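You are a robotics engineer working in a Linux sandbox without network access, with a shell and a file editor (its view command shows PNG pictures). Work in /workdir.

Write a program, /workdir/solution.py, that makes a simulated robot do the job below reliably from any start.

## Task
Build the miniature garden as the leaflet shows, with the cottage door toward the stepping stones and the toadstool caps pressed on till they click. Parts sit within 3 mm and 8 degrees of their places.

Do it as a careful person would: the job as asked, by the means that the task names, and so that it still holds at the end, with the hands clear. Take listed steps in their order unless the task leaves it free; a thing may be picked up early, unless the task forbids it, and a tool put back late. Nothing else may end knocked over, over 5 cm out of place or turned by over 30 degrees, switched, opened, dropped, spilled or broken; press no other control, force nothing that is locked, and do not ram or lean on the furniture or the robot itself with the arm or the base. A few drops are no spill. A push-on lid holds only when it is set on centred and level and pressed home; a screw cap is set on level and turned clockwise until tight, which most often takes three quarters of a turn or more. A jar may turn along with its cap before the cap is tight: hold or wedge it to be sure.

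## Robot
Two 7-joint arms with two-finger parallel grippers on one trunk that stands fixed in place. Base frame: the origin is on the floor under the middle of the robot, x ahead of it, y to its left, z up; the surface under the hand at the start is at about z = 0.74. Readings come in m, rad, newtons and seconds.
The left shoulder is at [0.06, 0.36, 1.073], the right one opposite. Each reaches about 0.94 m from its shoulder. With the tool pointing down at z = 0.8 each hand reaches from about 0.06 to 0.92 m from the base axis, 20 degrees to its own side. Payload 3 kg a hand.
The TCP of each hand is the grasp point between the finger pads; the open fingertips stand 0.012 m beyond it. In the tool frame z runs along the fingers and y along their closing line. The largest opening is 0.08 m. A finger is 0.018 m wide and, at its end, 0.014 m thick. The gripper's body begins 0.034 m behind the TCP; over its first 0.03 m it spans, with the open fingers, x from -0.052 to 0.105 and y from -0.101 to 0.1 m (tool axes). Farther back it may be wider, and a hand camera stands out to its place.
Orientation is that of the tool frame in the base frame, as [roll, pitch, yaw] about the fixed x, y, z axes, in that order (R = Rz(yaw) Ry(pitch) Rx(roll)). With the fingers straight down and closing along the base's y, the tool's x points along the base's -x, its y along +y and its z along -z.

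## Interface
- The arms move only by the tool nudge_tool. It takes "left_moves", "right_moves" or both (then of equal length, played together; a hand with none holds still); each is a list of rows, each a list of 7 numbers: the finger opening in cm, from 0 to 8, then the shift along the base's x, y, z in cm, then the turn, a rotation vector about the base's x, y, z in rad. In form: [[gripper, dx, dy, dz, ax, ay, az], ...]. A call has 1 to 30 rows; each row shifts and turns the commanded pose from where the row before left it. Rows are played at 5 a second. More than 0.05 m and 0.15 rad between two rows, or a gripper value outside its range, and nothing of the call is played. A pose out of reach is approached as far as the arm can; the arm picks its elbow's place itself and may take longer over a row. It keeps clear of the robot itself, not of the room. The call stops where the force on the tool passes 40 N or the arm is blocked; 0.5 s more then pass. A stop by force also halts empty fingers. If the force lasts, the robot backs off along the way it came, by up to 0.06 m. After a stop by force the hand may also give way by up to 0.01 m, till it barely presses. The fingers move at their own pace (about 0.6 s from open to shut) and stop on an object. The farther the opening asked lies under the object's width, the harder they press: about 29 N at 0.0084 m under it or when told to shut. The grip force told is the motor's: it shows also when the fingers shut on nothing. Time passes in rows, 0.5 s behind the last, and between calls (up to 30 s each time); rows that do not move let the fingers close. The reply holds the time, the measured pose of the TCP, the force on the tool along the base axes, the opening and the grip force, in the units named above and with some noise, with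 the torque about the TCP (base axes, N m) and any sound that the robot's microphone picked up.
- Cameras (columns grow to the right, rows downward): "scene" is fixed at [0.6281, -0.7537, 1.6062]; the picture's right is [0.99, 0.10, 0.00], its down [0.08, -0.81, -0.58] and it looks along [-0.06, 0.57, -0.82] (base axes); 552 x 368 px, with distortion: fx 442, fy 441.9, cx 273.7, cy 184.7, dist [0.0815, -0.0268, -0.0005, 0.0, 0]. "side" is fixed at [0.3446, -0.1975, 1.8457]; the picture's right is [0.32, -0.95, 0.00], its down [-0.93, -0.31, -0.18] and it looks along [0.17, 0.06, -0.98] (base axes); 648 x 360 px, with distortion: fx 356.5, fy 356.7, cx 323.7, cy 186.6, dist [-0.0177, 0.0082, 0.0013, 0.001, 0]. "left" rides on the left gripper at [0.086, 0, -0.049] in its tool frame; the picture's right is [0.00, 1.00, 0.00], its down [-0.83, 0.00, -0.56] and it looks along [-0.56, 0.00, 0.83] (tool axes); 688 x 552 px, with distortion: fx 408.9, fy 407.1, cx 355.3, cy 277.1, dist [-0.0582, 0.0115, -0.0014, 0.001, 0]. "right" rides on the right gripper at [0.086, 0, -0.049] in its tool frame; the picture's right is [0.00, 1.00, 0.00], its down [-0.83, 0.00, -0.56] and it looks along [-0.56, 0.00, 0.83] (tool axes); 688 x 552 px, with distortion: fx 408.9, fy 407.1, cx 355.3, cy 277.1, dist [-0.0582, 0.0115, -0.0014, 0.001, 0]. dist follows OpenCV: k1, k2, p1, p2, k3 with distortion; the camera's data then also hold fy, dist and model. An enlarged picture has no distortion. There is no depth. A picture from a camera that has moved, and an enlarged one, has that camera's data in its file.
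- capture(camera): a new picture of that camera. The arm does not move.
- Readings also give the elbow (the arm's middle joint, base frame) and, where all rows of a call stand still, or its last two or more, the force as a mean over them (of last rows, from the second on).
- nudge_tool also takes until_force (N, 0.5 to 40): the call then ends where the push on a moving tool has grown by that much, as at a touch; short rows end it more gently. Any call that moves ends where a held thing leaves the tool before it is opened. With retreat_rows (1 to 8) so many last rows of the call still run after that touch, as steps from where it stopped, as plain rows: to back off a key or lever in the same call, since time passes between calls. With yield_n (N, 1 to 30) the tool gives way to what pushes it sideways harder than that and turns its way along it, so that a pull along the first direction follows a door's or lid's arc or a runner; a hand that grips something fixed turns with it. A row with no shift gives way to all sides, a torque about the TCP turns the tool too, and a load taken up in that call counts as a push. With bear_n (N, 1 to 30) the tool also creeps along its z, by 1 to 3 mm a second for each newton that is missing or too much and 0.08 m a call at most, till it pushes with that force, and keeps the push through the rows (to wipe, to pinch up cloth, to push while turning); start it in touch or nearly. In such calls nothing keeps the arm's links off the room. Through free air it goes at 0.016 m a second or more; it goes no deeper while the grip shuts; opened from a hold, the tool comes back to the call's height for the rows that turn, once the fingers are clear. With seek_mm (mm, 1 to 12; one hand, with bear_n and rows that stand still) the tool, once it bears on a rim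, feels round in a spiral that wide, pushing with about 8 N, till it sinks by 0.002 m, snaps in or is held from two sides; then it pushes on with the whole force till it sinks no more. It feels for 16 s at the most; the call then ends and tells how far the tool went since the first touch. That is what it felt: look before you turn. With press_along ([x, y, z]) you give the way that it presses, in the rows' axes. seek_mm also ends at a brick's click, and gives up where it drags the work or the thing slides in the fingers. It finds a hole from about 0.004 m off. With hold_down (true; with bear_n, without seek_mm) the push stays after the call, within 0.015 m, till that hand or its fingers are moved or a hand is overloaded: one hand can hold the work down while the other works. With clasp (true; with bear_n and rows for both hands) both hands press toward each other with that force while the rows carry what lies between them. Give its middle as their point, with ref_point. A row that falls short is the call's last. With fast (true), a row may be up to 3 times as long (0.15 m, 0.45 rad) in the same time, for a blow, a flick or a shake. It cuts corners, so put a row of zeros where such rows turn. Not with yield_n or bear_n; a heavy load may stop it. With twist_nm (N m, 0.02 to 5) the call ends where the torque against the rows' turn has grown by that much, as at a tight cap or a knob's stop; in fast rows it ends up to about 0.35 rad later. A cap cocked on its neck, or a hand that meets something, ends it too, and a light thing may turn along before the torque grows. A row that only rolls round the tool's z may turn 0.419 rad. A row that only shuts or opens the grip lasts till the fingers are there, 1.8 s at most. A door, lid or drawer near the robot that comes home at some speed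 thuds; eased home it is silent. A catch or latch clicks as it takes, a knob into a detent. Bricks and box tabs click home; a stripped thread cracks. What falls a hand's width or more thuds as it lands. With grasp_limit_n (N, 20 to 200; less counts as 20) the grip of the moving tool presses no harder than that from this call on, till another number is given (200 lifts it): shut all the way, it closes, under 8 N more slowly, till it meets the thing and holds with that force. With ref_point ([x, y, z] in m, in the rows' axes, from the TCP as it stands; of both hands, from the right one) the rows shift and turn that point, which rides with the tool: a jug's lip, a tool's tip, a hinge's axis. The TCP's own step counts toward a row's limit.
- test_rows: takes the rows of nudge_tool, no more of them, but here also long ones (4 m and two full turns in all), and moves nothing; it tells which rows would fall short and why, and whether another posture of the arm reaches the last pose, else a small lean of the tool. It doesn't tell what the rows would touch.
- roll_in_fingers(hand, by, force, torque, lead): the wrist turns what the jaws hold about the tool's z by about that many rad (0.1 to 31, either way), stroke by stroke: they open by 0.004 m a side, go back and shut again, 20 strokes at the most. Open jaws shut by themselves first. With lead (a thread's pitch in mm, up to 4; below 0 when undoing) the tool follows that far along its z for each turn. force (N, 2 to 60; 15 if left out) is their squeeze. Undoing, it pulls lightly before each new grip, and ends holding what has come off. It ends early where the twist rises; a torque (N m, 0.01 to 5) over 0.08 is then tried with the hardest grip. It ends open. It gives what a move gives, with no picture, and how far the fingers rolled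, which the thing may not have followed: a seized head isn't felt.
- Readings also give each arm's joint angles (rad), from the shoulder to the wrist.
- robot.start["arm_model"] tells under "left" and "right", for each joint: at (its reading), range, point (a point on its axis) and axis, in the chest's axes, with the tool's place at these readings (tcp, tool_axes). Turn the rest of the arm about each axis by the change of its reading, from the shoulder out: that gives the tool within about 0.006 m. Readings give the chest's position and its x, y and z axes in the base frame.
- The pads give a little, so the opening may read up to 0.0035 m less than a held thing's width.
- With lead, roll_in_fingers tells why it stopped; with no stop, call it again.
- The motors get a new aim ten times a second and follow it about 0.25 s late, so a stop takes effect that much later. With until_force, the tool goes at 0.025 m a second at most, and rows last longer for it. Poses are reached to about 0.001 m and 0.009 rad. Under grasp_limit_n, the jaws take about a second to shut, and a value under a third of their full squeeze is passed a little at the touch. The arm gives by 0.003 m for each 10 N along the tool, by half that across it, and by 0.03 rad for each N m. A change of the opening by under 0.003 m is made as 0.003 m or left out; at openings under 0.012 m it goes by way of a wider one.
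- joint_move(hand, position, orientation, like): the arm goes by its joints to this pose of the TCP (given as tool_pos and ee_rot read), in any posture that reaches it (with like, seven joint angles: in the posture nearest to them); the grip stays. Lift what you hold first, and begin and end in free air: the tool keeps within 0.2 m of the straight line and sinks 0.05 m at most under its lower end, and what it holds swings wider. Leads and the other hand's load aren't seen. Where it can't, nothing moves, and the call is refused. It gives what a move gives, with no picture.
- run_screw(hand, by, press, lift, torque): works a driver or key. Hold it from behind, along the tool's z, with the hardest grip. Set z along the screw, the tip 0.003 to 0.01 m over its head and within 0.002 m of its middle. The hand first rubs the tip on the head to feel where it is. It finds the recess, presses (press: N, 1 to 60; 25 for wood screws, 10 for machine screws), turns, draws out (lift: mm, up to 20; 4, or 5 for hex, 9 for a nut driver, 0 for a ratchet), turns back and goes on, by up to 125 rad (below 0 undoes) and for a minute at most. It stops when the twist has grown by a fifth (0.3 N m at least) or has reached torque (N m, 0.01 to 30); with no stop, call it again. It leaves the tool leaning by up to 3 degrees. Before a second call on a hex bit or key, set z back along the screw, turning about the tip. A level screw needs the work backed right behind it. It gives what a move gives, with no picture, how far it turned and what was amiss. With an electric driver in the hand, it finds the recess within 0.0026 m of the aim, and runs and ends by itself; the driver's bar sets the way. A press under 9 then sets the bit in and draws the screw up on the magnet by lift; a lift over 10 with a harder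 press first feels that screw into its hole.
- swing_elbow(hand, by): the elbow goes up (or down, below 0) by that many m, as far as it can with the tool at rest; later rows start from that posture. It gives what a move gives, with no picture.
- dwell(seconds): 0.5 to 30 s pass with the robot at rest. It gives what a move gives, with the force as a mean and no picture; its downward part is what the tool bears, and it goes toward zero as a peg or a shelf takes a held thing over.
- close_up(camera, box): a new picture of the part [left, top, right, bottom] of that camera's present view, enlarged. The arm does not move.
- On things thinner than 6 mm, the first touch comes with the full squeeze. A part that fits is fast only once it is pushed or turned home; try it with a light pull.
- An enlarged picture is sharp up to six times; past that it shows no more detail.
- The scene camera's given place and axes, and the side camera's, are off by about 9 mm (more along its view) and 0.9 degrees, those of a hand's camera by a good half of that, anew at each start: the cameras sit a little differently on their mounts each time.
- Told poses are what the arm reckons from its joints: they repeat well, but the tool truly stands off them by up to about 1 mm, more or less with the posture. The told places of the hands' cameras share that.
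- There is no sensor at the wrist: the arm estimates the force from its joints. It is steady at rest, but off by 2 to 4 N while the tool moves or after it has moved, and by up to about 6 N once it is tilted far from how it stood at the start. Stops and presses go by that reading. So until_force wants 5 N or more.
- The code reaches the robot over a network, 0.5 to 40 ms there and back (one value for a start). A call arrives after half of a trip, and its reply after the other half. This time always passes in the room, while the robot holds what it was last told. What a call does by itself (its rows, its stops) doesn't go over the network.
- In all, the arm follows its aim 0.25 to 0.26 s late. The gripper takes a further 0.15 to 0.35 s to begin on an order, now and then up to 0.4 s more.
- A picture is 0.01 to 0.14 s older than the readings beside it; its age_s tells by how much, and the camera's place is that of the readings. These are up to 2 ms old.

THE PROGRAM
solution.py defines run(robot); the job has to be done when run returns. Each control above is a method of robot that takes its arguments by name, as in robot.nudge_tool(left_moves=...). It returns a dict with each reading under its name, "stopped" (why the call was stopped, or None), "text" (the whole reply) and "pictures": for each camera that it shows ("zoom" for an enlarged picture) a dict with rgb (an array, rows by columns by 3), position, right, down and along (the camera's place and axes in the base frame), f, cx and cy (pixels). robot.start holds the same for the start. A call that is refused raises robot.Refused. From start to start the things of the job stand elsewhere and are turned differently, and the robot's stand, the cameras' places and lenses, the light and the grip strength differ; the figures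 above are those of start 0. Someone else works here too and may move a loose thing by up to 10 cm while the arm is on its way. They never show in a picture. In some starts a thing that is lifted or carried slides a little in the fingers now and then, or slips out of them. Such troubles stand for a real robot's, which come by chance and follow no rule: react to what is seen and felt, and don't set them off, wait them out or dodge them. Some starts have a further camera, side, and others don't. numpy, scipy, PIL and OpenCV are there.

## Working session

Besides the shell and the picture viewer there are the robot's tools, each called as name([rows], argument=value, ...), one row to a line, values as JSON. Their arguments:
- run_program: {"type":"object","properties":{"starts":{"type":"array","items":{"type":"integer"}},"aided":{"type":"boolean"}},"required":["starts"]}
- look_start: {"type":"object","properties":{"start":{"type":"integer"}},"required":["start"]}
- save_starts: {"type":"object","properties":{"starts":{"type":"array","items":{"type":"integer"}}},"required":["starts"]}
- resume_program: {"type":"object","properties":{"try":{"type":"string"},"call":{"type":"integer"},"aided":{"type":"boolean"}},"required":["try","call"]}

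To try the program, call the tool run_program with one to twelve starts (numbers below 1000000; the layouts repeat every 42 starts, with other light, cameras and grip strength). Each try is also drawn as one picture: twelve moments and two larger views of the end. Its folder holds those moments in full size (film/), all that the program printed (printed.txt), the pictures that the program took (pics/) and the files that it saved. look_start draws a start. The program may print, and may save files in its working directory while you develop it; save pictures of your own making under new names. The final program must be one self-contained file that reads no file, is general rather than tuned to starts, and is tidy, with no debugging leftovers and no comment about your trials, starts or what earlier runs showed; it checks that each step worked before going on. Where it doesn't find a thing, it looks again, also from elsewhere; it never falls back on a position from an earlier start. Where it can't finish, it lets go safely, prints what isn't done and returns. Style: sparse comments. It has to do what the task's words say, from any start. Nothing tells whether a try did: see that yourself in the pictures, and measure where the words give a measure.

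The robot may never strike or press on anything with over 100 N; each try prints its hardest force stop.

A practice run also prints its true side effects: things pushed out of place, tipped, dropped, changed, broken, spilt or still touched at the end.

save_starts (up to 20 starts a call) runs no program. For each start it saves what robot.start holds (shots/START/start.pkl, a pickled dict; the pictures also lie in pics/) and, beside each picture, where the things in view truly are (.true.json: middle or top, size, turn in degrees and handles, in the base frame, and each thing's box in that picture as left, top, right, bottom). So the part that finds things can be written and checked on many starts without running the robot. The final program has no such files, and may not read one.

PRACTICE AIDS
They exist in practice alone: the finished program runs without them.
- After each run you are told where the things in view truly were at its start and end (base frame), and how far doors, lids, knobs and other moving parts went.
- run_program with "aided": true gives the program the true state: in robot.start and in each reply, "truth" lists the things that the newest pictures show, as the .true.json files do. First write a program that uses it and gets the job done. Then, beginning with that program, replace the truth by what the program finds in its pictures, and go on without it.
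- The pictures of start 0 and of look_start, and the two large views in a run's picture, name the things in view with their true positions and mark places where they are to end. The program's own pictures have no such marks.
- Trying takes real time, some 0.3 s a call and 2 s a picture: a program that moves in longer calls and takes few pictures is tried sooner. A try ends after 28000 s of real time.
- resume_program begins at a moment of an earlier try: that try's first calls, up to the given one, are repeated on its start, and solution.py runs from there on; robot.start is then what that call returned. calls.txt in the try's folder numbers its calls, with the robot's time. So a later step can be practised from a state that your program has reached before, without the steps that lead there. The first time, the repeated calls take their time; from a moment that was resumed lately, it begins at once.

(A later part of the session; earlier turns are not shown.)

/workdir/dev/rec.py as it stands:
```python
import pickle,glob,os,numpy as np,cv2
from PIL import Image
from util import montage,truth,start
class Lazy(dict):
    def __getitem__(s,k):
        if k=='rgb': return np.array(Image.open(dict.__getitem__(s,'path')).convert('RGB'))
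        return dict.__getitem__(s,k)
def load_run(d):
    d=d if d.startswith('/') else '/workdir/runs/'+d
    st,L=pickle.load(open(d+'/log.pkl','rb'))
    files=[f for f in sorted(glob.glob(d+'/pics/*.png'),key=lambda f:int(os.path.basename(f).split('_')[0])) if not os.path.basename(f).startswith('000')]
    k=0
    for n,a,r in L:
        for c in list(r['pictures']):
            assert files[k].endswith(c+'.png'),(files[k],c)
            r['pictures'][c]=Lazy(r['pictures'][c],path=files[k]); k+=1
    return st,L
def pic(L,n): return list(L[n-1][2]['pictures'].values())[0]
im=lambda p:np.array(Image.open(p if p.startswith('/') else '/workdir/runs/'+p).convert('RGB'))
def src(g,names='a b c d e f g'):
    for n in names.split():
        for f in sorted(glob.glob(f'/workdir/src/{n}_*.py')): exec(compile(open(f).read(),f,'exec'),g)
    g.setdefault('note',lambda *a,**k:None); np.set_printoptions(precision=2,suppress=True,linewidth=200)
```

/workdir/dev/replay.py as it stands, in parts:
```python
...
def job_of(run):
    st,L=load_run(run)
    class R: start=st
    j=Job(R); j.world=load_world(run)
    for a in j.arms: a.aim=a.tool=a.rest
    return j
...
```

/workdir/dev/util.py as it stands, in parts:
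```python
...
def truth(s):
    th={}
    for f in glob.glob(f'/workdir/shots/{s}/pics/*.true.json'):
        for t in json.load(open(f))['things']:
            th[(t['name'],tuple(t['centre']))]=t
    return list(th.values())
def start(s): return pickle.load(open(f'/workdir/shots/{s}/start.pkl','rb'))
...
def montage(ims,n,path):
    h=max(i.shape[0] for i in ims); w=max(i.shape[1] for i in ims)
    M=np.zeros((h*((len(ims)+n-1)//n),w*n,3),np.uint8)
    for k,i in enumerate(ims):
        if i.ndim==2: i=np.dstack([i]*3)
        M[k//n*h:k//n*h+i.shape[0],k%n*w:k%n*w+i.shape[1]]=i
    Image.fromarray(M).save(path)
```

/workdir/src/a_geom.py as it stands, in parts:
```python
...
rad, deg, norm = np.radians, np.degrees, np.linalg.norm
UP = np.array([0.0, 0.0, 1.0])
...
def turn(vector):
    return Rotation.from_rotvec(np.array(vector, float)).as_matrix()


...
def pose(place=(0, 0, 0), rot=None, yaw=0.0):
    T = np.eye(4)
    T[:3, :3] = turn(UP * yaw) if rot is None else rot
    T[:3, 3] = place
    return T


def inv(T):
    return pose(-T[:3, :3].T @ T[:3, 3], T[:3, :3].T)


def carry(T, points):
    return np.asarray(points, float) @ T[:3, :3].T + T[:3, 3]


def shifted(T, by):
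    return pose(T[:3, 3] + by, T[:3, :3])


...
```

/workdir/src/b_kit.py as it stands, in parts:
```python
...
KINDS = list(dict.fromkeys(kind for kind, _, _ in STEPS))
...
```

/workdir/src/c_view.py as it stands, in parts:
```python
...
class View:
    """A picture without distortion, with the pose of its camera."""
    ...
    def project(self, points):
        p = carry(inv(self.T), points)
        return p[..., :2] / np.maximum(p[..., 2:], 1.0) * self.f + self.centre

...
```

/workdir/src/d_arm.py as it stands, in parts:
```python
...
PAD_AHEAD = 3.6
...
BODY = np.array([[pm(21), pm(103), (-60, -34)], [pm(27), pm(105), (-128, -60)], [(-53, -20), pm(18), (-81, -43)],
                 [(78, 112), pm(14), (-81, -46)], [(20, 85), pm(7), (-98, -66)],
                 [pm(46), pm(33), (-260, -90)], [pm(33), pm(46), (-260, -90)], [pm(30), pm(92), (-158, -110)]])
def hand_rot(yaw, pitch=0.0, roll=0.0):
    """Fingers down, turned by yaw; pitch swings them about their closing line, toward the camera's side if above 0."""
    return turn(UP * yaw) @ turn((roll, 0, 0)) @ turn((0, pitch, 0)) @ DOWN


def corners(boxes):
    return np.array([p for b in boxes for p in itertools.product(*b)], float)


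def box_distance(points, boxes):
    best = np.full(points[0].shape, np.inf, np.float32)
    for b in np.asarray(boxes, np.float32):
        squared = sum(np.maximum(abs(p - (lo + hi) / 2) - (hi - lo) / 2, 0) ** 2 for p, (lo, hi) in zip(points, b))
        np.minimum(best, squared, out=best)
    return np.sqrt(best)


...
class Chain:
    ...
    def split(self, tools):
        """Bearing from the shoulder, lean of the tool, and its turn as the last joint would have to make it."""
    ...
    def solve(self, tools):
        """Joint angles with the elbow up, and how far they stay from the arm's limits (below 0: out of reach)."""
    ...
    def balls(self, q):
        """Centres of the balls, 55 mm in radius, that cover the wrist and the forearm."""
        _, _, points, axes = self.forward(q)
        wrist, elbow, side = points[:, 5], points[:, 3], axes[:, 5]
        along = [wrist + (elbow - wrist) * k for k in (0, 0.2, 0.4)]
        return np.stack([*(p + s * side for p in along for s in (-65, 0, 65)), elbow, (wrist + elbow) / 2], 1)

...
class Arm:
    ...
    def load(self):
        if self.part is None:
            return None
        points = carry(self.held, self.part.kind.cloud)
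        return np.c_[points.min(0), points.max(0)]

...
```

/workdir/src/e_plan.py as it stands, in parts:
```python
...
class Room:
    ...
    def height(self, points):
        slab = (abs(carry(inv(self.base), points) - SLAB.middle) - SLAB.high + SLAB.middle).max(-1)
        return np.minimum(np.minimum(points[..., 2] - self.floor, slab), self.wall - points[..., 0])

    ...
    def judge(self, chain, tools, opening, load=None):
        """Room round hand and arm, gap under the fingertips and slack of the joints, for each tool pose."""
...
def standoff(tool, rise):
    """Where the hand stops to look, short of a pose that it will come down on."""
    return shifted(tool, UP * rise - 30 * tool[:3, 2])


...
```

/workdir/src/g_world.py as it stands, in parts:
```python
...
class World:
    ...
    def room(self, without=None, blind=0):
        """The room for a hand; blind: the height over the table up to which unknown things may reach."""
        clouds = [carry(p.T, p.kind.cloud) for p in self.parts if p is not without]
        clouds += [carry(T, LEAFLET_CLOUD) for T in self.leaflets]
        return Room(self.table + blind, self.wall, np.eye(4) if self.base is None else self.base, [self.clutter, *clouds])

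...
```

View /tmp/m.png

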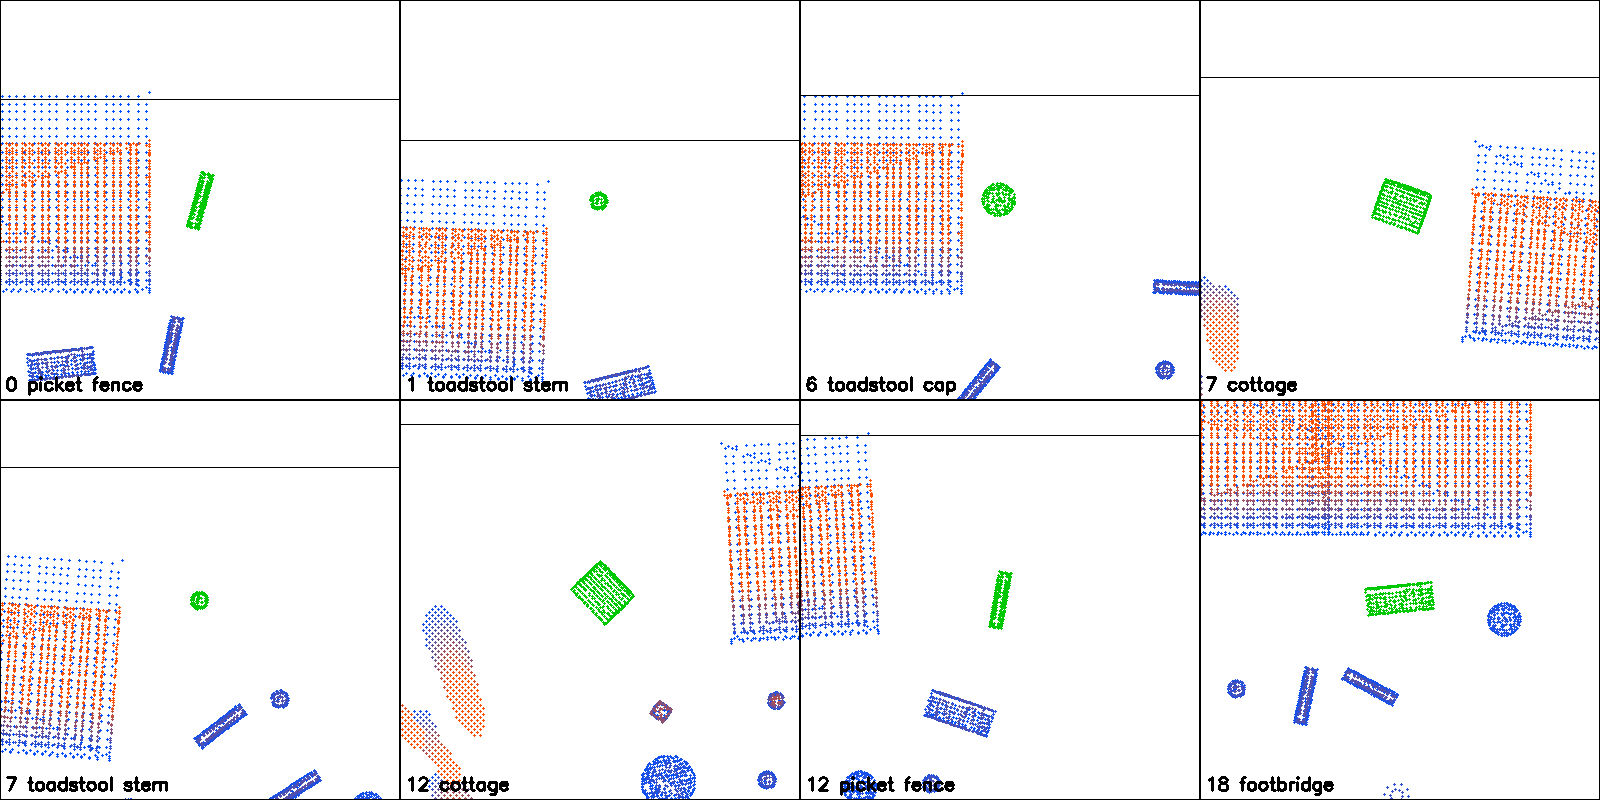

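```bash
cd /workdir/dev; cat > t_hard2.py <<'E'
from replay import *
cases=[(0,(909,-340)),(1,(950,-371)),(6,(905,-319)),(7,(938,273)),(7,(928,-299)),(12,(936,355)),(12,(947,-318)),(18,(804,-159))]
for s,xy in cases:
    j=job_of(f'012_start{s}'); w=j.world
    p=min(w.parts,key=lambda p:norm(p.T[:2,3]-xy))
    t=min(truth(s),key=lambda t:norm(np.array(t['centre'][:2])*1000-xy))
    p.T=pose((*np.array(t['centre'][:2])*1000,740),yaw=rad(t['yaw'])); w.clutter=w.clutter[:0]
    arm=j.arms[int(xy[1]>0)]; room=w.room(p); kind=p.kind
    G=[];I=[]
    directions,width,heights,shifts,pen=kind.grips[0]
    for gi,(directions,width,heights,shifts,pen) in enumerate(kind.grips):
      for d,pitch,mis,roll in itertools.product(directions if kind.keyed else range(0,360,5),range(-70,41,5),(0,-15,15,-30,30,-45,45) if kind.keyed else (0,),(0,-10,10,-20,20)):
        R=hand_rot(rad(d-90+mis),rad(pitch),rad(roll))
        sunk=8.4*np.cos(rad(pitch))+8*abs(np.sin(rad(pitch)))
        h=next((h for h in heights if h-sunk>=heights[0]-8.5),heights[-1])
        G.append(p.T@pose((0,0,h)-PAD_AHEAD*R[:,2],R)); I.append((gi,d,pitch,mis,roll,min(width+14+abs(mis)/3+abs(roll)/3,80)))
    G=np.array(G);I=np.array(I)
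    free,gap,slack=room.judge(arm.chain,G,I[:,5])
    ok=(free>2)&(gap>0.5)&(slack>0)
    print('==',s,kind.name,xy,t['yaw'],'reachable',(slack>0).sum(),'ok',ok.sum())
    idx=np.nonzero(ok)[0]
    def way(f):
        r=np.full(len(idx),99.)
        for k in (0.5,1):
            a,b,c=room.judge(arm.chain,[f(G[i],k) for i in idx],I[idx,5]); r=np.minimum(r,a)
        return r
    if not len(idx): continue
    up=way(lambda T,k: standoff(T,42) if k==1 else shifted(T,UP*21)); back=way(lambda T,k: shifted(T,-70*k*T[:3,2]))
    for roll in (0,10,20):
      for mis in (0,15,30,45):
        m=(abs(I[idx,4])==roll)&(abs(I[idx,3])==mis)
        if m.any():
            q=np.minimum(free[idx],np.maximum(up,back))*m-1e3*~m; k=q.argmax(); i=idx[k]
            print('  roll',roll,'mis',mis,'n',m.sum(),'best',I[i,:5],'free',free[i].round(),'up',up[k].round(),'back',back[k].round(),'slack',slack[i].round(2))
E
time python3 t_hard2.py
```

```text
== 0 picket fence (909, -340) 165.0 reachable 632 ok 8
  roll 0 mis 30 n 1 best [  1. 180.  40. -30.   0.] free 3.0 up 7.0 back 20.0 slack 0.31
  roll 10 mis 15 n 5 best [  1.   0. -30. -15. -10.] free 9.0 up 17.0 back 26.0 slack 0.24
  roll 10 mis 30 n 1 best [  1. 180.  40. -30. -10.] free 9.0 up 9.0 back 26.0 slack 0.07
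  roll 20 mis 45 n 1 best [  0.  90.   0. -45. -20.] free 5.0 up 0.0 back 5.0 slack 0.09
== 1 toadstool stem (950, -371) -146.0 reachable 126 ok 0
== 6 toadstool cap (905, -319) -91.0 reachable 1657 ok 2
  roll 0 mis 0 n 2 best [ 0. 60. 40.  0.  0.] free 8.0 up 3.0 back 10.0 slack 0.02
== 7 cottage (938, 273) 167.0 reachable 282 ok 18
  roll 10 mis 30 n 2 best [  0.  90.  40. -30. -10.] free 3.0 up 0.0 back 12.0 slack 0.14
  roll 20 mis 45 n 16 best [  0.  90.  40. -45. -20.] free 16.0 up 12.0 back 16.0 slack 0.13
== 7 toadstool stem (928, -299) 161.0 reachable 915 ok 28
  roll 10 mis 0 n 12 best [  0. 155.  35.   0.  10.] free 22.0 up 20.0 back 29.0 slack 0.13
  roll 20 mis 0 n 16 best [  0. 170.  20.   0.  20.] free 12.0 up 19.0 back 8.0 slack 0.07
== 12 cottage (936, 355) -135.0 reachable 363 ok 160
  roll 0 mis 15 n 4 best [  1. 180. -35.  15.   0.] free 16.0 up 31.0 back 27.0 slack 0.12
  roll 0 mis 30 n 9 best [  1. 180. -30.  30.   0.] free 30.0 up 50.0 back 46.0 slack 0.14
  roll 0 mis 45 n 12 best [ 1.  0. 40. 45.  0.] free 31.0 up 36.0 back 41.0 slack 0.33
  roll 10 mis 0 n 9 best [ 0. 90. 35.  0. 10.] free 16.0 up 19.0 back 19.0 slack 0.11
  roll 10 mis 15 n 7 best [  0.  90.  25. -15.  10.] free 27.0 up 30.0 back 32.0 slack 0.01
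  roll 10 mis 30 n 21 best [  1.   0.  25.  30. -10.] free 32.0 up 38.0 back 43.0 slack 0.05
  roll 10 mis 45 n 24 best [ 1.  0. 35. 45. 10.] free 41.0 up 46.0 back 52.0 slack 0.17
  roll 20 mis 0 n 10 best [ 0. 90. 20.  0. 20.] free 32.0 up 42.0 back 47.0 slack 0.11
  roll 20 mis 15 n 27 best [  0.  90.  20. -15.  20.] free 32.0 up 41.0 back 52.0 slack 0.06
  roll 20 mis 30 n 17 best [  0.  90.  25. -30.  20.] free 29.0 up 48.0 back 58.0 slack 0.13
  roll 20 mis 45 n 20 best [ 1.  0. 30. 45. 20.] free 29.0 up 50.0 back -1.0 slack 0.08
== 12 picket fence (947, -318) 170.0 reachable 121 ok 17
  roll 0 mis 0 n 1 best [ 0. 90. 40.  0.  0.] free 17.0 up 22.0 back 24.0 slack 0.07
  roll 0 mis 15 n 1 best [ 0. 90. 40. 15.  0.] free 26.0 up 36.0 back 28.0 slack 0.12
  roll 10 mis 0 n 2 best [  0.  90.  35.   0. -10.] free 27.0 up 33.0 back 35.0 slack 0.01
  roll 10 mis 15 n 3 best [ 0. 90. 40. 15. 10.] free 19.0 up 26.0 back 24.0 slack 0.11
  roll 10 mis 30 n 1 best [ 0. 90. 35. 30. 10.] free 21.0 up -1.0 back -1.0 slack 0.0
  roll 20 mis 0 n 2 best [  0.  90.  35.   0. -20.] free 8.0 up 29.0 back 35.0 slack 0.05
  roll 20 mis 15 n 3 best [  0.  90.  35. -15. -20.] free 8.0 up 29.0 back 27.0 slack 0.12
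  roll 20 mis 30 n 4 best [  0.  90.  35. -30. -20.] free 8.0 up 29.0 back 24.0 slack 0.02
== 18 footbridge (804, -159) 96.0 reachable 748 ok 274
  roll 0 mis 15 n 9 best [ 0. 90. 30. 15.  0.] free 5.0 up 15.0 back 25.0 slack 0.44
  roll 0 mis 30 n 25 best [ 0. 90. 30. 30.  0.] free 16.0 up 26.0 back 35.0 slack 0.57
  roll 0 mis 45 n 25 best [ 0. 90. 20. 45.  0.] free 27.0 up 37.0 back 49.0 slack 0.61
  roll 10 mis 0 n 17 best [  0.  90.   0.   0. -10.] free 10.0 up 20.0 back 32.0 slack 0.62
  roll 10 mis 15 n 40 best [  0.  90.  10.  15. -10.] free 15.0 up 25.0 back 38.0 slack 0.62
  roll 10 mis 30 n 33 best [  0.  90.  15.  30. -10.] free 25.0 up 35.0 back 48.0 slack 0.64
  roll 10 mis 45 n 42 best [  0.  90.  10.  45. -10.] free 31.0 up 42.0 back 55.0 slack 0.64
  roll 20 mis 0 n 10 best [  0. 270.  25.   0.  20.] free 13.0 up 25.0 back 39.0 slack 0.65
  roll 20 mis 15 n 22 best [  0.  90.  -5.  15. -20.] free 22.0 up 31.0 back 44.0 slack 0.66
  roll 20 mis 30 n 24 best [  0.  90.   0.  30. -20.] free 27.0 up 42.0 back 56.0 slack 0.66
  roll 20 mis 45 n 27 best [  0.  90.   5.  45. -20.] free 25.0 up 39.0 back 52.0 slack 0.66
real	0m15.514s
user	0m15.435s
sys	0m0.200s
```

```bash
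cd /workdir/dev; python3 -c "
from replay import *
j=job_of('012_start1')
for a in j.arms:
    c=a.chain; print(a.side); print(c.limits.T); print(c.rest, c.sense); print(c.points); print(c.axes)
"; ls /workdir/runs | head -80 | tr '\n' ' '; ls /workdir/runs/012_start1 | grep -v dbg
```

```text
right
[[-2.86 -1.73 -2.86  0.1  -2.86 -0.58 -3.65]
 [ 2.86  1.73  2.86  3.04  2.86  3.12  2.08]]
[ 0.02 -0.12  0.01  2.17  0.    1.09  0.02] 1.0
[[  60.2 -360.1 1073. ]
 [  60.2 -360.1 1073. ]
 [  20.8 -360.8 1386.5]
 [ 102.7 -358.8 1396.8]
 [ 481.5 -350.  1293.6]
 [ 481.5 -350.  1293.6]
 [ 569.5 -348.  1186.6]]
[[ 0.    0.    1.  ]
 [-0.02  1.    0.  ]
 [-0.12 -0.    0.99]
 [-0.02  1.   -0.  ]
 [ 0.89  0.02 -0.46]
 [-0.02  1.   -0.  ]
 [ 0.   -0.   -1.  ]]
left
[[-2.86 -1.73 -2.86  0.1  -2.86 -0.58 -3.65]
 [ 2.86  1.73  2.86  3.04  2.86  3.12  2.08]]
[ 0.49 -0.06  0.12  2.24  0.01  0.97  0.6 ] -1.0
[[  60.2  359.9 1073. ]
 [  60.2  359.9 1073. ]
 [  42.5  369.4 1388.4]
 [ 110.   322.3 1393.6]
 [ 408.6  115.4 1244.4]
 [ 408.6  115.4 1244.4]
 [ 481.    65.4 1137.3]]
[[ 0.    0.   -1.  ]
 [ 0.47  0.88  0.  ]
 [ 0.06 -0.03 -1.  ]
 [ 0.57  0.82  0.01]
 [-0.68  0.47  0.57]
 [ 0.57  0.82 -0.  ]
 [ 0.   -0.    1.  ]]
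002_start0 003_start0 004_start0 005_start0 006_start0 007_start0 008_start0 009_start2 009_start3 009_start4 009_start5 010_start0 010_start1 010_start10 010_start11 010_start2 010_start3 010_start4 010_start5 010_start6 010_start7 010_start8 010_start9 011_start13 011_start2 012_start0 012_start1 012_start12 012_start14 012_start15 012_start16 012_start17 012_start18 012_start3 012_start5 012_start6 012_start7 calls.txt
film
film.png
log.pkl
notes.txt
pics
printed.txt
solution.py
world.pkl
```

```bash
cd /workdir/dev; python3 -c "
from replay import *
K={k.name for k in KINDS}
for s in range(20):
    th=truth(s); P=[(t['name'],np.array(t['centre'][:2])*1000,t['yaw']) for t in th if t['name'] in K]
    d=lambda p:min(norm(p-(60,360)),norm(p-(60,-360)))
    xy=np.array([p for _,p,_ in P]); b=[t for t in th if t['name']=='garden base'][0]; L=[t for t in th if 'leaflet' in t['name']]
    print(s,len(P),'x',xy[:,0].min().round(),xy[:,0].max().round(),'y',xy[:,1].min().round(),xy[:,1].max().round(),'base',np.round(b['centre'][:2],2),b['yaw'],[(n.split()[-1],int(p[0]),int(p[1]),int(d(p))) for n,p,y in P if d(p)>790])
print({t['name'] for s in range(20) for t in truth(s)}-K)
"
```

```text
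0 14 x 383.0 909.0 y -465.0 252.0 base [ 0.56 -0.08] -172.0 [('fence', 909, -340, 849)]
1 14 x 374.0 950.0 y -564.0 224.0 base [ 0.52 -0.12] -8.0 [('stem', 950, -371, 890)]
2 14 x 343.0 772.0 y -565.0 213.0 base [ 0.66 -0.16] -174.0 []
3 14 x 407.0 844.0 y -526.0 183.0 base [ 0.52 -0.08] -2.0 [('trunk', 818, -78, 808), ('stem', 844, -501, 796)]
4 14 x 390.0 798.0 y -574.0 166.0 base [ 0.6  -0.18] -88.0 []
5 14 x 453.0 797.0 y -482.0 319.0 base [ 0.66 -0.08] -90.0 []
6 14 x 338.0 905.0 y -502.0 253.0 base [ 0.65 -0.09] -167.0 [('cap', 905, -319, 845)]
7 14 x 458.0 938.0 y -468.0 357.0 base [ 0.56 -0.06] 155.0 [('cottage', 938, 273, 882), ('stem', 928, -299, 870)]
8 14 x 420.0 767.0 y -440.0 353.0 base [ 0.58 -0.02] -82.0 []
9 14 x 501.0 861.0 y -453.0 330.0 base [ 0.52 -0.09] -75.0 [('cap', 861, -339, 801)]
10 14 x 593.0 839.0 y -418.0 292.0 base [0.51 0.04] -53.0 [('post', 839, 200, 795), ('top', 823, -12, 838)]
11 14 x 407.0 842.0 y -471.0 309.0 base [ 0.65 -0.11] -174.0 []
12 14 x 590.0 947.0 y -318.0 458.0 base [0.67 0.01] -171.0 [('cottage', 936, 355, 876), ('fence', 947, -318, 887), ('trunk', 835, 179, 795)]
13 14 x 477.0 766.0 y -288.0 358.0 base [ 0.43 -0.05] 36.0 []
14 14 x 349.0 810.0 y -338.0 293.0 base [0.6  0.02] -90.0 []
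15 14 x 363.0 871.0 y -375.0 349.0 base [0.59 0.02] 100.0 [('footbridge', 871, -247, 818), ('roof', 856, 348, 796)]
16 14 x 490.0 810.0 y -319.0 395.0 base [0.54 0.02] -170.0 [('cap', 810, -40, 815)]
17 14 x 441.0 837.0 y -438.0 359.0 base [ 0.54 -0.07] -85.0 []
18 14 x 474.0 804.0 y -306.0 369.0 base [ 0.54 -0.13] -95.0 []
19 14 x 498.0 895.0 y -392.0 339.0 base [ 0.63 -0.  ] -90.0 [('fence', 895, -392, 835), ('post', 839, 118, 815), ('roof', 785, -16, 802)]
{'spout', 'plant cup', 'garden base'}
```

```bash
cd /workdir/dev; sed -i 's/range(-70,41,5)/range(-45,66,5)/' t_hard2.py; python3 t_hard2.py | grep -v "roll 20 mis [134]\|roll 10 mis [34]"
```

```text
== 0 picket fence (909, -340) 165.0 reachable 625 ok 15
  roll 0 mis 30 n 3 best [  1. 180.  50. -30.   0.] free 8.0 up 9.0 back 18.0 slack 0.35
  roll 10 mis 15 n 7 best [  1.   0. -30. -15. -10.] free 9.0 up 17.0 back 26.0 slack 0.24
== 1 toadstool stem (950, -371) -146.0 reachable 142 ok 0
== 6 toadstool cap (905, -319) -91.0 reachable 1673 ok 6
  roll 0 mis 0 n 6 best [ 0. 60. 45.  0.  0.] free 9.0 up 5.0 back 15.0 slack 0.08
== 7 cottage (938, 273) 167.0 reachable 271 ok 38
  roll 0 mis 30 n 3 best [  0.  90.  65. -30.   0.] free 12.0 up 11.0 back 27.0 slack 0.12
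== 7 toadstool stem (928, -299) 161.0 reachable 875 ok 39
  roll 0 mis 0 n 4 best [  0. 155.  45.   0.   0.] free 16.0 up 33.0 back 26.0 slack 0.05
  roll 10 mis 0 n 19 best [  0. 155.  35.   0.  10.] free 22.0 up 20.0 back 29.0 slack 0.13
  roll 20 mis 0 n 16 best [  0. 170.  20.   0.  20.] free 12.0 up 19.0 back 8.0 slack 0.07
== 12 cottage (936, 355) -135.0 reachable 341 ok 218
  roll 0 mis 0 n 4 best [ 1.  0. 50.  0.  0.] free 12.0 up 19.0 back 32.0 slack 0.03
  roll 0 mis 15 n 7 best [  1. 180. -35.  15.   0.] free 16.0 up 31.0 back 27.0 slack 0.12
  roll 0 mis 30 n 12 best [  1. 180. -30.  30.   0.] free 30.0 up 50.0 back 46.0 slack 0.14
  roll 0 mis 45 n 18 best [ 1.  0. 40. 45.  0.] free 31.0 up 36.0 back 41.0 slack 0.33
  roll 10 mis 0 n 16 best [ 0. 90. 35.  0. 10.] free 16.0 up 19.0 back 19.0 slack 0.11
  roll 10 mis 15 n 10 best [  0.  90.  25. -15.  10.] free 27.0 up 30.0 back 32.0 slack 0.01
  roll 20 mis 0 n 13 best [ 0. 90. 20.  0. 20.] free 32.0 up 42.0 back 47.0 slack 0.11
== 12 picket fence (947, -318) 170.0 reachable 106 ok 35
  roll 0 mis 0 n 4 best [ 0. 90. 40.  0.  0.] free 17.0 up 22.0 back 24.0 slack 0.07
  roll 0 mis 15 n 6 best [ 0. 90. 40. 15.  0.] free 26.0 up 36.0 back 28.0 slack 0.12
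  roll 10 mis 0 n 7 best [  0.  90.  35.   0. -10.] free 27.0 up 33.0 back 35.0 slack 0.01
  roll 10 mis 15 n 8 best [ 0. 90. 40. 15. 10.] free 19.0 up 26.0 back 24.0 slack 0.11
  roll 20 mis 0 n 2 best [  0.  90.  35.   0. -20.] free 8.0 up 29.0 back 35.0 slack 0.05
== 18 footbridge (804, -159) 96.0 reachable 792 ok 292
  roll 0 mis 15 n 9 best [ 0. 90. 30. 15.  0.] free 5.0 up 15.0 back 25.0 slack 0.44
  roll 0 mis 30 n 32 best [ 0. 90. 30. 30.  0.] free 16.0 up 26.0 back 35.0 slack 0.57
  roll 0 mis 45 n 26 best [ 0. 90. 20. 45.  0.] free 27.0 up 37.0 back 49.0 slack 0.61
  roll 10 mis 0 n 17 best [  0.  90.   0.   0. -10.] free 10.0 up 20.0 back 32.0 slack 0.62
  roll 10 mis 15 n 41 best [  0.  90.  10.  15. -10.] free 15.0 up 25.0 back 38.0 slack 0.62
  roll 20 mis 0 n 11 best [  0. 270.  25.   0.  20.] free 13.0 up 25.0 back 39.0 slack 0.65
```

```bash
cd /workdir/dev; cat > t_hard3.py <<'E'
from replay import *
s,xy=1,(950,-371)
j=job_of(f'012_start{s}'); w=j.world
p=min(w.parts,key=lambda p:norm(p.T[:2,3]-xy)); w.clutter=w.clutter[:0]
arm=j.arms[0]; room=w.room(p)
for d,pitch,off in itertools.product((-10,0,10,20,30),(35,40,45,50,55),(0,6)):
    R=hand_rot(rad(180+d),rad(pitch)); T=pose(p.T[:3,3]+(0,0,21)-PAD_AHEAD*R[:,2]-off*turn(UP*rad(d))[:,0],R)
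    q,sl=arm.chain.solve(T[None])
    if sl[0]<=0: continue
    c=carry(inv(T),room.cloud).T.astype(np.float32)
    b=arm.chain.balls(q)[0]
    print(d,pitch,off,'q',q[0],'boxes',np.array([min(box_distance(c,[B]).min(),room.height(carry(T,corners([B]))).min()) for B in BODY]).round(),'balls',(np.minimum(room.tree.query(b)[0],room.height(b))-55).round())
E
python3 t_hard3.py; ls /workdir/runs/012_start1/film | head -20
```

```text
-10 35 6 q [-0.    1.48 -0.01  0.64 -0.21  0.42 -2.8 ] boxes [40. 15. 29.  2. 37.  1.  0.  0.] balls [ 72.  45.  31. 101.  80.  73. 141. 120. 114. 206. 125.]
-10 40 0 q [-0.01  1.53 -0.02  0.61 -0.28  0.33 -2.74] boxes [36. 17. 23.  6. 40.  0.  0.  0.] balls [ 62.  42.  26.  91.  65.  53. 133. 108.  96. 193. 111.]
-10 40 6 q [-0.01  1.45 -0.03  0.75 -0.32  0.27 -2.69] boxes [36. 13. 23. 12. 46.  0.  0.  0.] balls [ 65.  43.  32.  99.  71.  56. 143. 117. 104. 218. 123.]
-10 45 0 q [-0.01  1.51 -0.05  0.67 -0.41  0.2  -2.59] boxes [33. 17. 17. 15. 49.  0.  0.  0.] balls [ 58.  28.  25.  92.  56.  34. 135. 101.  82. 198. 106.]
-10 45 6 q [-0.01  1.45 -0.05  0.78 -0.48  0.15 -2.52] boxes [33. 12. 17. 21. 55.  0.  0.  0.] balls [ 64.  31.  21. 100.  63.  37. 145. 109.  85. 217. 117.]
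-10 50 0 q [-0.01  1.53 -0.11  0.66 -0.56  0.1  -2.4 ] boxes [29. 16. 10. 25. 59.  0.  0.  0.] balls [ 59.  18.   2.  93.  48.  16. 135.  93.  58. 191.  98.]
-10 50 6 q [-0.    1.48 -0.13  0.76 -0.65  0.06 -2.3 ] boxes [29. 11. 10. 31. 57.  0.  0.  0.] balls [ 68.  24.  -4. 104.  57.  21. 146. 103.  61. 209. 110.]
-10 55 0 q [ 0.    1.59 -0.21  0.59 -0.68  0.04 -2.18] boxes [25. 17.  4. 35. 58.  0.  0.  0.] balls [ 64.  13. -20.  95.  43.   3. 134.  85.  34. 176.  89.]
-10 55 6 q [ 0.02  1.53 -0.25  0.68 -0.82 -0.   -2.01] boxes [25. 12.  4. 41. 53.  0.  0.  0.] balls [ 78.  24. -23. 110.  56.  15. 147.  99.  41. 195. 104.]
0 35 6 q [-0.01  1.47  0.    0.67  0.02  0.39 -3.17] boxes [40.  6. 29.  4. 37. 20.  7.  0.] balls [ 57.  46.  30.  89.  79.  84. 133. 121. 123. 210. 126.]
0 40 0 q [-0.01  1.51  0.    0.64  0.02  0.29 -3.17] boxes [36.  9. 23.  7. 41. 20.  8.  0.] balls [ 41.  39.  25.  74.  63.  69. 118. 107. 111. 197. 110.]
0 40 6 q [-0.01  1.44  0.    0.78  0.02  0.22 -3.17] boxes [36.  4. 23. 13. 47. 20.  8.  0.] balls [ 41.  39.  31.  78.  67.  73. 125. 114. 120. 220. 121.]
0 45 0 q [-0.01  1.5   0.    0.71  0.03  0.14 -3.18] boxes [33.  8. 17. 17. 50. 21.  8.  0.] balls [ 24.  22.  24.  62.  49.  56. 107.  96. 103. 200. 102.]
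0 45 6 q [-0.01  1.45  0.01  0.82  0.04  0.09 -3.19] boxes [33.  3. 17. 23. 56. 21.  8.  0.] balls [ 25.  23.  29.  65.  53.  60. 112. 102. 111. 218. 111.]
0 50 0 q [-0.01  1.53  0.02  0.72  0.03  0.02 -3.19] boxes [29.  7. 10. 27. 60. 21.  8.  0.] balls [  9.   6.  20.  48.  34.  41.  92.  81.  89. 192.  89.]
0 50 6 q [-0.02  1.47  0.02  0.82  0.02 -0.03 -3.19] boxes [29.  3. 10. 33. 64. 21.  8.  0.] balls [ 12.   8.  25.  52.  38.  45.  98.  86.  96. 210.  97.]
0 55 0 q [-0.03  1.58  0.04  0.66 -0.04 -0.07 -3.15] boxes [25.  8.  4. 38. 65. 21.  8.  0.] balls [ -2. -11.  15.  37.  17.  22.  79.  62.  69. 174.  70.]
0 55 6 q [-0.03  1.52  0.03  0.78 -0.07 -0.12 -3.11] boxes [25.  4.  4. 44. 61. 21.  8.  0.] balls [  3. -10.  10.  44.  22.  23.  88.  68.  75. 194.  79.]
10 35 6 q [-0.02  1.49  0.01  0.63  0.24  0.43 -3.53] boxes [40.  0. 29.  2. 37. 32. 21.  0.] balls [ 49.  48.  30.  80.  81.  99. 119. 121. 132. 205. 125.]
00_0s.png
01_11s.png
02_19s.png
03_30s.png
04_45s.png
05_63s.png
06_99s.png
07_112s.png
08_128s.png
09_146s.png
10_154s.png
11_160s.png
```

```bash
cd /workdir/dev; python3 -c "
from replay import *
ims=[]
for s in (0,2,5,9):
    st=start(s)
    v=View(st['pictures']['scene'])
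    for side in ('left','right'):
        T=pose(np.array(st[side+'_tool_pos'])*1000,Rotation.from_euler('xyz',st[side+'_ee_rot']).as_matrix())
        c=v.project(carry(T,(0,0,-140)))
        print(s,side,c,v.eye)
"; ls /workdir/start0/pics /workdir/shots/2/pics; python3 -c "
from PIL import Image; print(Image.open('/workdir/runs/012_start1/film/06_99s.png').size)"
```

```text
0 left [305.25 -36.65] [ 628.1 -753.7 1606.2]
0 right [182.55  58.08] [ 628.1 -753.7 1606.2]
2 left [377.76  -0.15] [ 855.7 -676.5 1626.4]
2 right [208.43 148.21] [ 855.7 -676.5 1626.4]
5 left [238.14  44.94] [  173.  -1148.3  1534.8]
5 right [280.11  90.9 ] [  173.  -1148.3  1534.8]
9 left [194.49  32.24] [ 397.   671.7 1373.4]
9 right [329.72 -18.52] [ 397.   671.7 1373.4]
/workdir/shots/2/pics:
000_left.json
000_left.png
000_left.true.json
000_right.json
000_right.png
000_right.true.json
000_scene.json
000_scene.png
000_scene.true.json
000_side.json
000_side.png
000_side.true.json

/workdir/start0/pics:
000_left.json
000_left.png
000_right.json
000_right.png
000_scene.json
000_scene.png
000_side.json
000_side.png
(640, 400)
```

View /workdir/runs/012_start1/film/07_112s.png

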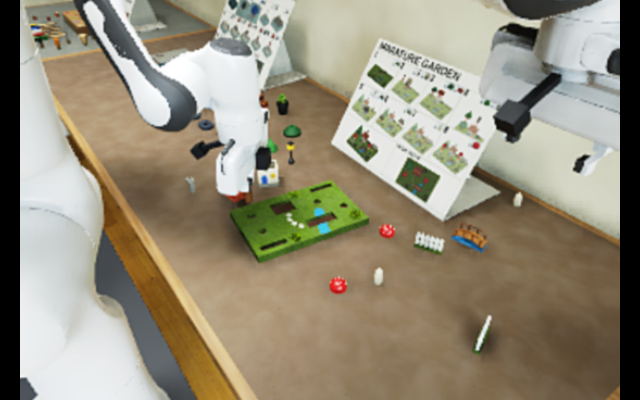

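```bash
cd /workdir/runs; grep -n "STEP 8" -A32 012_start16/notes.txt | cut -c1-170; echo; grep -n "STEP 1 " -A14 012_start14/notes.txt | cut -c1-170; echo; grep -h "^[0-9]* held" 012_start*/notes.txt 011_start*/notes.txt | awk '{gsub(/[\[\]]/," "); if ($3*$3+$4*$4+$5*$5>4 || $NF<0.75) print}' | cut -c1-120 | head -30; grep -h "chosen" 012_start*/notes.txt 011*/notes.txt | grep -c "(54, .*, 0)"
```

```text
135:173 STEP 8 picket fence
136-173 chosen 6.5 ('right', array([ 553.38, -318.62,  739.52]), (54, 10, 0, 0))
137-175 refit picket fence [ 553.74 -317.64  740.11] [0.36 0.97 0.59] [-0.    0.    0.02] 0.97
138-178 grip 53.6 54 [ 0.3 -0.5 -0.8] [-0.43  0.35 -0.41]
139-180 held [ 0.09  0.86 -0.13] [-0.17  0.03  0.02] tilt 0.19 0.99
140-181 stopped stopped in row 10 (right hand): the held thing left the tool; the commanded pose is now the measured one [-0.8 -0.7 -0.9] 42.7
141-181 MISHAP the right arm was stopped: stopped in row 10 (right hand): the held thing left the tool; the commanded pose is now the measured one
142-187 lawn [537.  16. 740.] -170.0 0.36
143-187 lawn [537.  16. 740.] -170.0 0.38
144-187 lawn [ 636. -470.  740.] 100.0 0.22
145-187 sighting picket fence [ 558.47 -220.18  745.63] -94.48 96.52 1.51
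146-187 chosen 6.54 ('right', array([722.69, -92.66, 740.12]), (54, 10, 0, 0))
147-189 refit picket fence [722.97 -92.56 739.81] [ 0.28  0.1  -0.32] [-0.   -0.   -0.21] 0.96
148-192 grip 53.6 54 [ 0.3 -0.8 -0.6] [ 0.71 -0.48 -0.41]
149-193 stopped stopped in row 12 (right hand): the held thing left the tool; the commanded pose is now the measured one [-1.1  0.3 -1.2] 0.0
150-193 MISHAP the right arm was stopped: stopped in row 12 (right hand): the held thing left the tool; the commanded pose is now the measured one
151-200 lawn [537.  16. 740.] -170.0 0.28
152-200 lawn [537.  10. 740.] -170.0 0.33
153-200 lawn [1005. -233.  740.] -15.0 0.28
154-200 sighting picket fence [ 736.58 -101.25  747.19] 60.28 97.7 1.22
155-200 chosen inf None
156-200 chosen inf None
157-200 MISHAP the picket fence cannot be grasped
158-206 lawn [537.  13. 740.] -170.0 0.27
159-206 lawn [537.  16. 740.] -170.0 0.36
160-206 lawn [ 633. -479.  740.] -175.0 0.21
161-206 chosen inf None
162-206 chosen inf None
163-206 MISHAP the picket fence cannot be grasped
164-212 lawn [537.  13. 740.] -170.0 0.27
165-212 lawn [537.  16. 740.] -170.0 0.36
166-212 lawn [ 630. -479.  740.] -175.0 0.21
167-212 chosen inf None

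65:90 STEP 1 cottage
66-92 door colour [-0.46  0.66 -1.43]
67-92 chosen 7.88 ('left', array([395.84,  67.07, 739.14]), (48, -30, 0, 180))
68-94 refit cottage [395.87  66.78 739.43] [ 0.03 -0.29  0.29] [-0.  -0.   0.1] 0.96
69-97 grip 47.5 48 [1.  2.1 0.3] [-0.31  0.26  0.6 ]
70-99 held [ 0.74 -0.19 -0.72] [ 0.01  0.44 -0.04] tilt 0.42 0.95
71-99 MISHAP there is no free way for the left arm
72-100 held [0.01 0.   0.01] [-0.02 -0.02 -0.02] tilt 0.4 0.94
73-100 MISHAP there is no free way for the left arm
74-101 held [ 0.  0. -0.] [-0. -0. -0.] tilt 0.4 0.94
75-101 MISHAP there is no free way for the left arm
76-102 held [ 0. -0.  0.] [0.   0.01 0.  ] tilt 0.41 0.94
77-102 MISHAP there is no free way for the left arm
78-103 held [-0. -0.  0.] [ 0. -0.  0.] tilt 0.4 0.94
79-103 MISHAP there is no free way for the left arm

63 held   0.21 -0.05  0.46   -0.08  0.64 -0.42  tilt 0.6 0.55
64 held  -31.48  -0.37 -13.59     0.36 -47.03   0.32  tilt 47.09 0.6
67 held  -3.29 -0.31  0.15    0.1  -0.11  0.15  tilt 0.33 0.64
68 held  -6.05 -0.32  0.54    0.41 -1.92  0.04  tilt 2.09 0.66
73 held  -0.97 -0.01 -2.21   -0.06 -1.17 -0.04  tilt 3.26 0.64
74 held   -8.15   0.28 -33.12     0.28 -39.74  -0.57  tilt 41.85 0.72
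75 held   0.06  0.12 -0.03   -0.04  0.09 -0.09  tilt 41.76 0.73
76 held  -0.13 -0.11  0.04    0.05 -0.15  0.1   tilt 41.91 0.73
77 held  -0.17  0.    0.12   -0.05 -0.02 -0.1   tilt 41.93 0.74
78 held   0.13  0.05 -0.13   -0.06 -0.09  0.    tilt 42.02 0.73
79 held   0.01 -0.05  0.05   0.04 0.12 0.08  tilt 41.9 0.73
80 held   0.06 -0.   -0.03   -0.01  0.03 -0.    tilt 41.87 0.72
81 held   0.15  0.09 -0.08    0.07  0.11 -0.07  tilt 41.76 0.73
45 held   0.82 -0.31  1.55    0.15 -0.34 -0.11  tilt 0.32 0.53
46 held  5.89 0.14 5.91   -0.63  5.72  0.15  tilt 5.81 0.59
49 held  -0.5   0.03  0.48   -0.22  0.01  0.16  tilt 0.38 0.65
50 held  -9.17 -0.43  4.63     0.49 -14.15   0.45  tilt 14.14 0.72
51 held  0.38 0.06 0.08   -0.11  0.88  0.04  tilt 13.24 0.72
54 held   0.37 -0.11  0.42    0.15  0.9  -0.07  tilt 0.88 0.73
59 held  3.07 0.1  1.22   -0.22  1.42  0.08  tilt 2.32 0.75
64 held  3.   0.07 2.03   0.02 0.48 0.1   tilt 2.86 0.8
69 held   4.87 -0.23 -0.41    0.22  4.53 -0.11  tilt 7.45 0.83
81 held  0.05 1.06 0.1    -0.83  0.67 -0.02  tilt 1.15 0.66
82 held   1.44  1.03 -0.29    0.03  7.3  -0.05  tilt 7.33 0.74
85 held   0.2  -0.03 -0.43    0.05 -0.18 -0.    tilt 0.17 0.69
86 held   3.13  0.27 -5.22    0.44 -7.95 -0.06  tilt 7.76 0.93
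83 held  -0.27  0.03  0.17   -0.13 -0.67 -0.78  tilt 0.77 0.74
188 held  -0.98  0.93  1.37   -0.22  2.4  -0.53  tilt 2.29 0.7
17
```

```bash
cd /workdir/runs; for d in 012_start* 011_start*; do awk -v d=$d '/STEP/{s=$4" "$5} /chosen/{g=$0; sub(/.*\]\), /,"",g)} / held /{l=$0; gsub(/[\[\]]/," "); if ($3*$3+$4*$4+$5*$5>4 || $NF<0.78) print d,s,g,$1,"|",$3,$4,$5,"|",$7,"|",$NF}' $d/notes.txt; done | awk 'c[$1 $2]++<7'; python3 -c "
import pickle
st,L=pickle.load(open('012_start1/log.pkl','rb'))
t=L[63][2]['truth']; print(type(t)); t=t['things'] if isinstance(t,dict) else t
print([x for x in t if x['name']=='cottage'])"
```

```text
012_start1 cottage  (40, 0, 0, 90)) 63 | 0.21 -0.05 0.46 | 0.64 | 0.55
012_start1 cottage  (40, 0, 0, 90)) 64 | -31.48 -0.37 -13.59 | -47.03 | 0.6
012_start1 cottage  (40, 0, 0, 90)) 67 | -3.29 -0.31 0.15 | -0.11 | 0.64
012_start1 cottage  (40, 0, 0, 90)) 68 | -6.05 -0.32 0.54 | -1.92 | 0.66
012_start1 cottage  (40, 0, 0, 90)) 73 | -0.97 -0.01 -2.21 | -1.17 | 0.64
012_start1 cottage  (40, 0, 0, 90)) 74 | -8.15 0.28 -33.12 | -39.74 | 0.72
012_start1 cottage  (40, 0, 0, 90)) 75 | 0.06 0.12 -0.03 | 0.09 | 0.73
012_start12 fir trunk (8, -10, 0, 0)) 45 | 0.82 -0.31 1.55 | -0.34 | 0.53
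012_start12 fir trunk (8, -10, 0, 0)) 46 | 5.89 0.14 5.91 | 5.72 | 0.59
012_start12 fir trunk (8, -10, 0, 0)) 49 | -0.5 0.03 0.48 | 0.01 | 0.65
012_start12 fir trunk (8, -10, 0, 0)) 50 | -9.17 -0.43 4.63 | -14.15 | 0.72
012_start12 fir trunk (8, -10, 0, 0)) 51 | 0.38 0.06 0.08 | 0.88 | 0.72
012_start12 fir trunk (8, -10, 0, 0)) 54 | 0.37 -0.11 0.42 | 0.9 | 0.73
012_start12 fir trunk (8, -10, 0, 0)) 59 | 3.07 0.1 1.22 | 1.42 | 0.75
012_start15 fir trunk (8, 0, 0, 0)) 81 | 0.05 1.06 0.1 | 0.67 | 0.66
012_start15 fir trunk (8, 0, 0, 0)) 82 | 1.44 1.03 -0.29 | 7.3 | 0.74
012_start15 fir trunk (8, 0, 0, 0)) 85 | 0.2 -0.03 -0.43 | -0.18 | 0.69
012_start15 fir trunk (8, 0, 0, 0)) 86 | 3.13 0.27 -5.22 | -7.95 | 0.93
012_start16 lower fir (52, 0, 0, 0)) 83 | -0.27 0.03 0.17 | -0.67 | 0.74
012_start16 picket fence (54, 10, 0, 0)) 193 | stopped in row | (right | 0.0
012_start3 picket fence (54, 0, 0, 0)) 188 | -0.98 0.93 1.37 | 2.4 | 0.7
<class 'list'>
[{'name': 'cottage', 'centre': [0.541, 0.046, 0.819], 'size': [0.048, 0.04, 0.052], 'yaw': -27.0, 'tilt': 0, 'foot_top_z': [0.793, 0.845]}]
```

```bash
cd /workdir/dev; python3 -c "
from replay import *
st,L=load_run('012_start12')
for n in range(40,62):
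    name,a,r=L[n-1]
    t=[x for x in r.get('truth',[]) if x['name']=='fir trunk']
    print(n,name,r.get('left_tool_pos'),r.get('left_opening'),[(x['centre'],x['tilt'],x['foot_top_z']) for x in t] if name!='nudge_tool' else '')
ims=[cv2.resize(im(f'012_start12/dbg_{n:03d}_held.jpg'),None,None,.5,.5) for n in (45,46,50,59)]+[cv2.resize(im(f'012_start1/dbg_{n:03d}_held.jpg'),None,None,.5,.5) for n in (63,64,68,74)]
montage(ims,4,'/tmp/m.png')
"; grep -n "calibrated" ../runs/012_start12/notes.txt;  grep -n "STEP 0" -A30 ../runs/012_start12/notes.txt | grep -v " held \| base " | cut -c1-150
```

```text
40 close_up None None [([0.835, 0.179, 0.774], 0, [0.74, 0.808])]
41 nudge_tool [0.8347, 0.1788, 0.8176] 0.018 
42 nudge_tool [0.8347, 0.1786, 0.7902] 0.018 
43 nudge_tool [0.8347, 0.1786, 0.7901] 0.007 
44 nudge_tool [0.8303, 0.1795, 0.8613] 0.0067 
45 close_up None None [([0.831, 0.18, 0.828], 0, [0.794, 0.862])]
46 close_up None None [([0.831, 0.18, 0.828], 0, [0.794, 0.862])]
47 nudge_tool [0.7644, -0.0138, 0.8547] 0.0067 
48 capture None None [([0.768, -0.016, 0.822], 6, [0.787, 0.857])]
49 close_up None None [([0.768, -0.016, 0.822], 6, [0.787, 0.857])]
50 close_up None None [([0.768, -0.016, 0.822], 6, [0.787, 0.857])]
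51 close_up None None [([0.768, -0.016, 0.822], 6, [0.787, 0.856])]
52 nudge_tool [0.7746, -0.0199, 0.8586] 0.0067 
53 capture None None [([0.771, -0.018, 0.826], 8, [0.791, 0.861])]
54 close_up None None [([0.771, -0.018, 0.825], 8, [0.79, 0.86])]
55 nudge_tool [0.7754, -0.0206, 0.8246] 0.0067 
56 nudge_tool [0.7757, -0.0209, 0.8245] 0.0067 
57 nudge_tool [0.7731, -0.0199, 0.8576] 0.0067 
58 capture None None [([0.769, -0.018, 0.825], 10, [0.79, 0.86])]
59 close_up None None [([0.769, -0.018, 0.825], 10, [0.79, 0.86])]
60 nudge_tool [0.7757, -0.0206, 0.8244] 0.0067 
61 nudge_tool [0.7764, -0.0214, 0.8243] 0.0067 
14:19 calibrated right 7 [673.24  10.14 739.69] -171.3 [ 1.2  -0.53 15.48] [-5.74 -3.4  -4.72] 0.97
27:38 calibrated left 7 [673.76  10.68 740.66] -171.35 [-0.88 -2.23  0.5 ] [-5.27 -2.92  5.68] 0.97
48:38 STEP 0 fir trunk
49-38 chosen 0.51 ('left', array([835.37, 178.77, 739.21]), (8, -10, 0, 0))
50-40 refit fir trunk [835.89 178.56 739.11] [ 0.51 -0.21 -0.1 ] [ 0. -0.  0.] 0.87
51-43 grip 7.0 8 [0.4 0.4 0.8] [ 0.3  -0.28  0.87]
57-50 MISHAP the fir trunk has shifted in the hand
61-55 hover [ 0.69 -0.09 12.87] [1.1 1.2 4.4]
62-56 stopped touch 5 [0.5 0.6 1.9] 6.7
63-56 down [ 1.2  -0.53 12.76] [0.5 0.6 1.9] 
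66-60 hover [-0.45  0.59 11.43] [-0.1  0.2  2.4]
67-61 stopped touch 5 [0.7 0.2 1.6] 6.7
68-61 down [ 0.48 -0.3  11.31] [0.7 0.2 1.6] 
71-65 hover [-1.04  1.22 10.22] [-0.2 -0.7  0.6]
72-66 stopped touch 6 [-1.1 -0.4  1.3] 6.7
73-66 down [ 0.34 -0.34  8.22] [-1.1 -0.4  1.3] 
76-70 hover [-1.18  0.17 10.32] [-0.6  0.5 -0.3]
77-71 stopped touch 6 [1.1 1.  1.4] 6.7
78-71 down [ 0.29 -0.05  8.01] [1.1 1.  1.4] 
```

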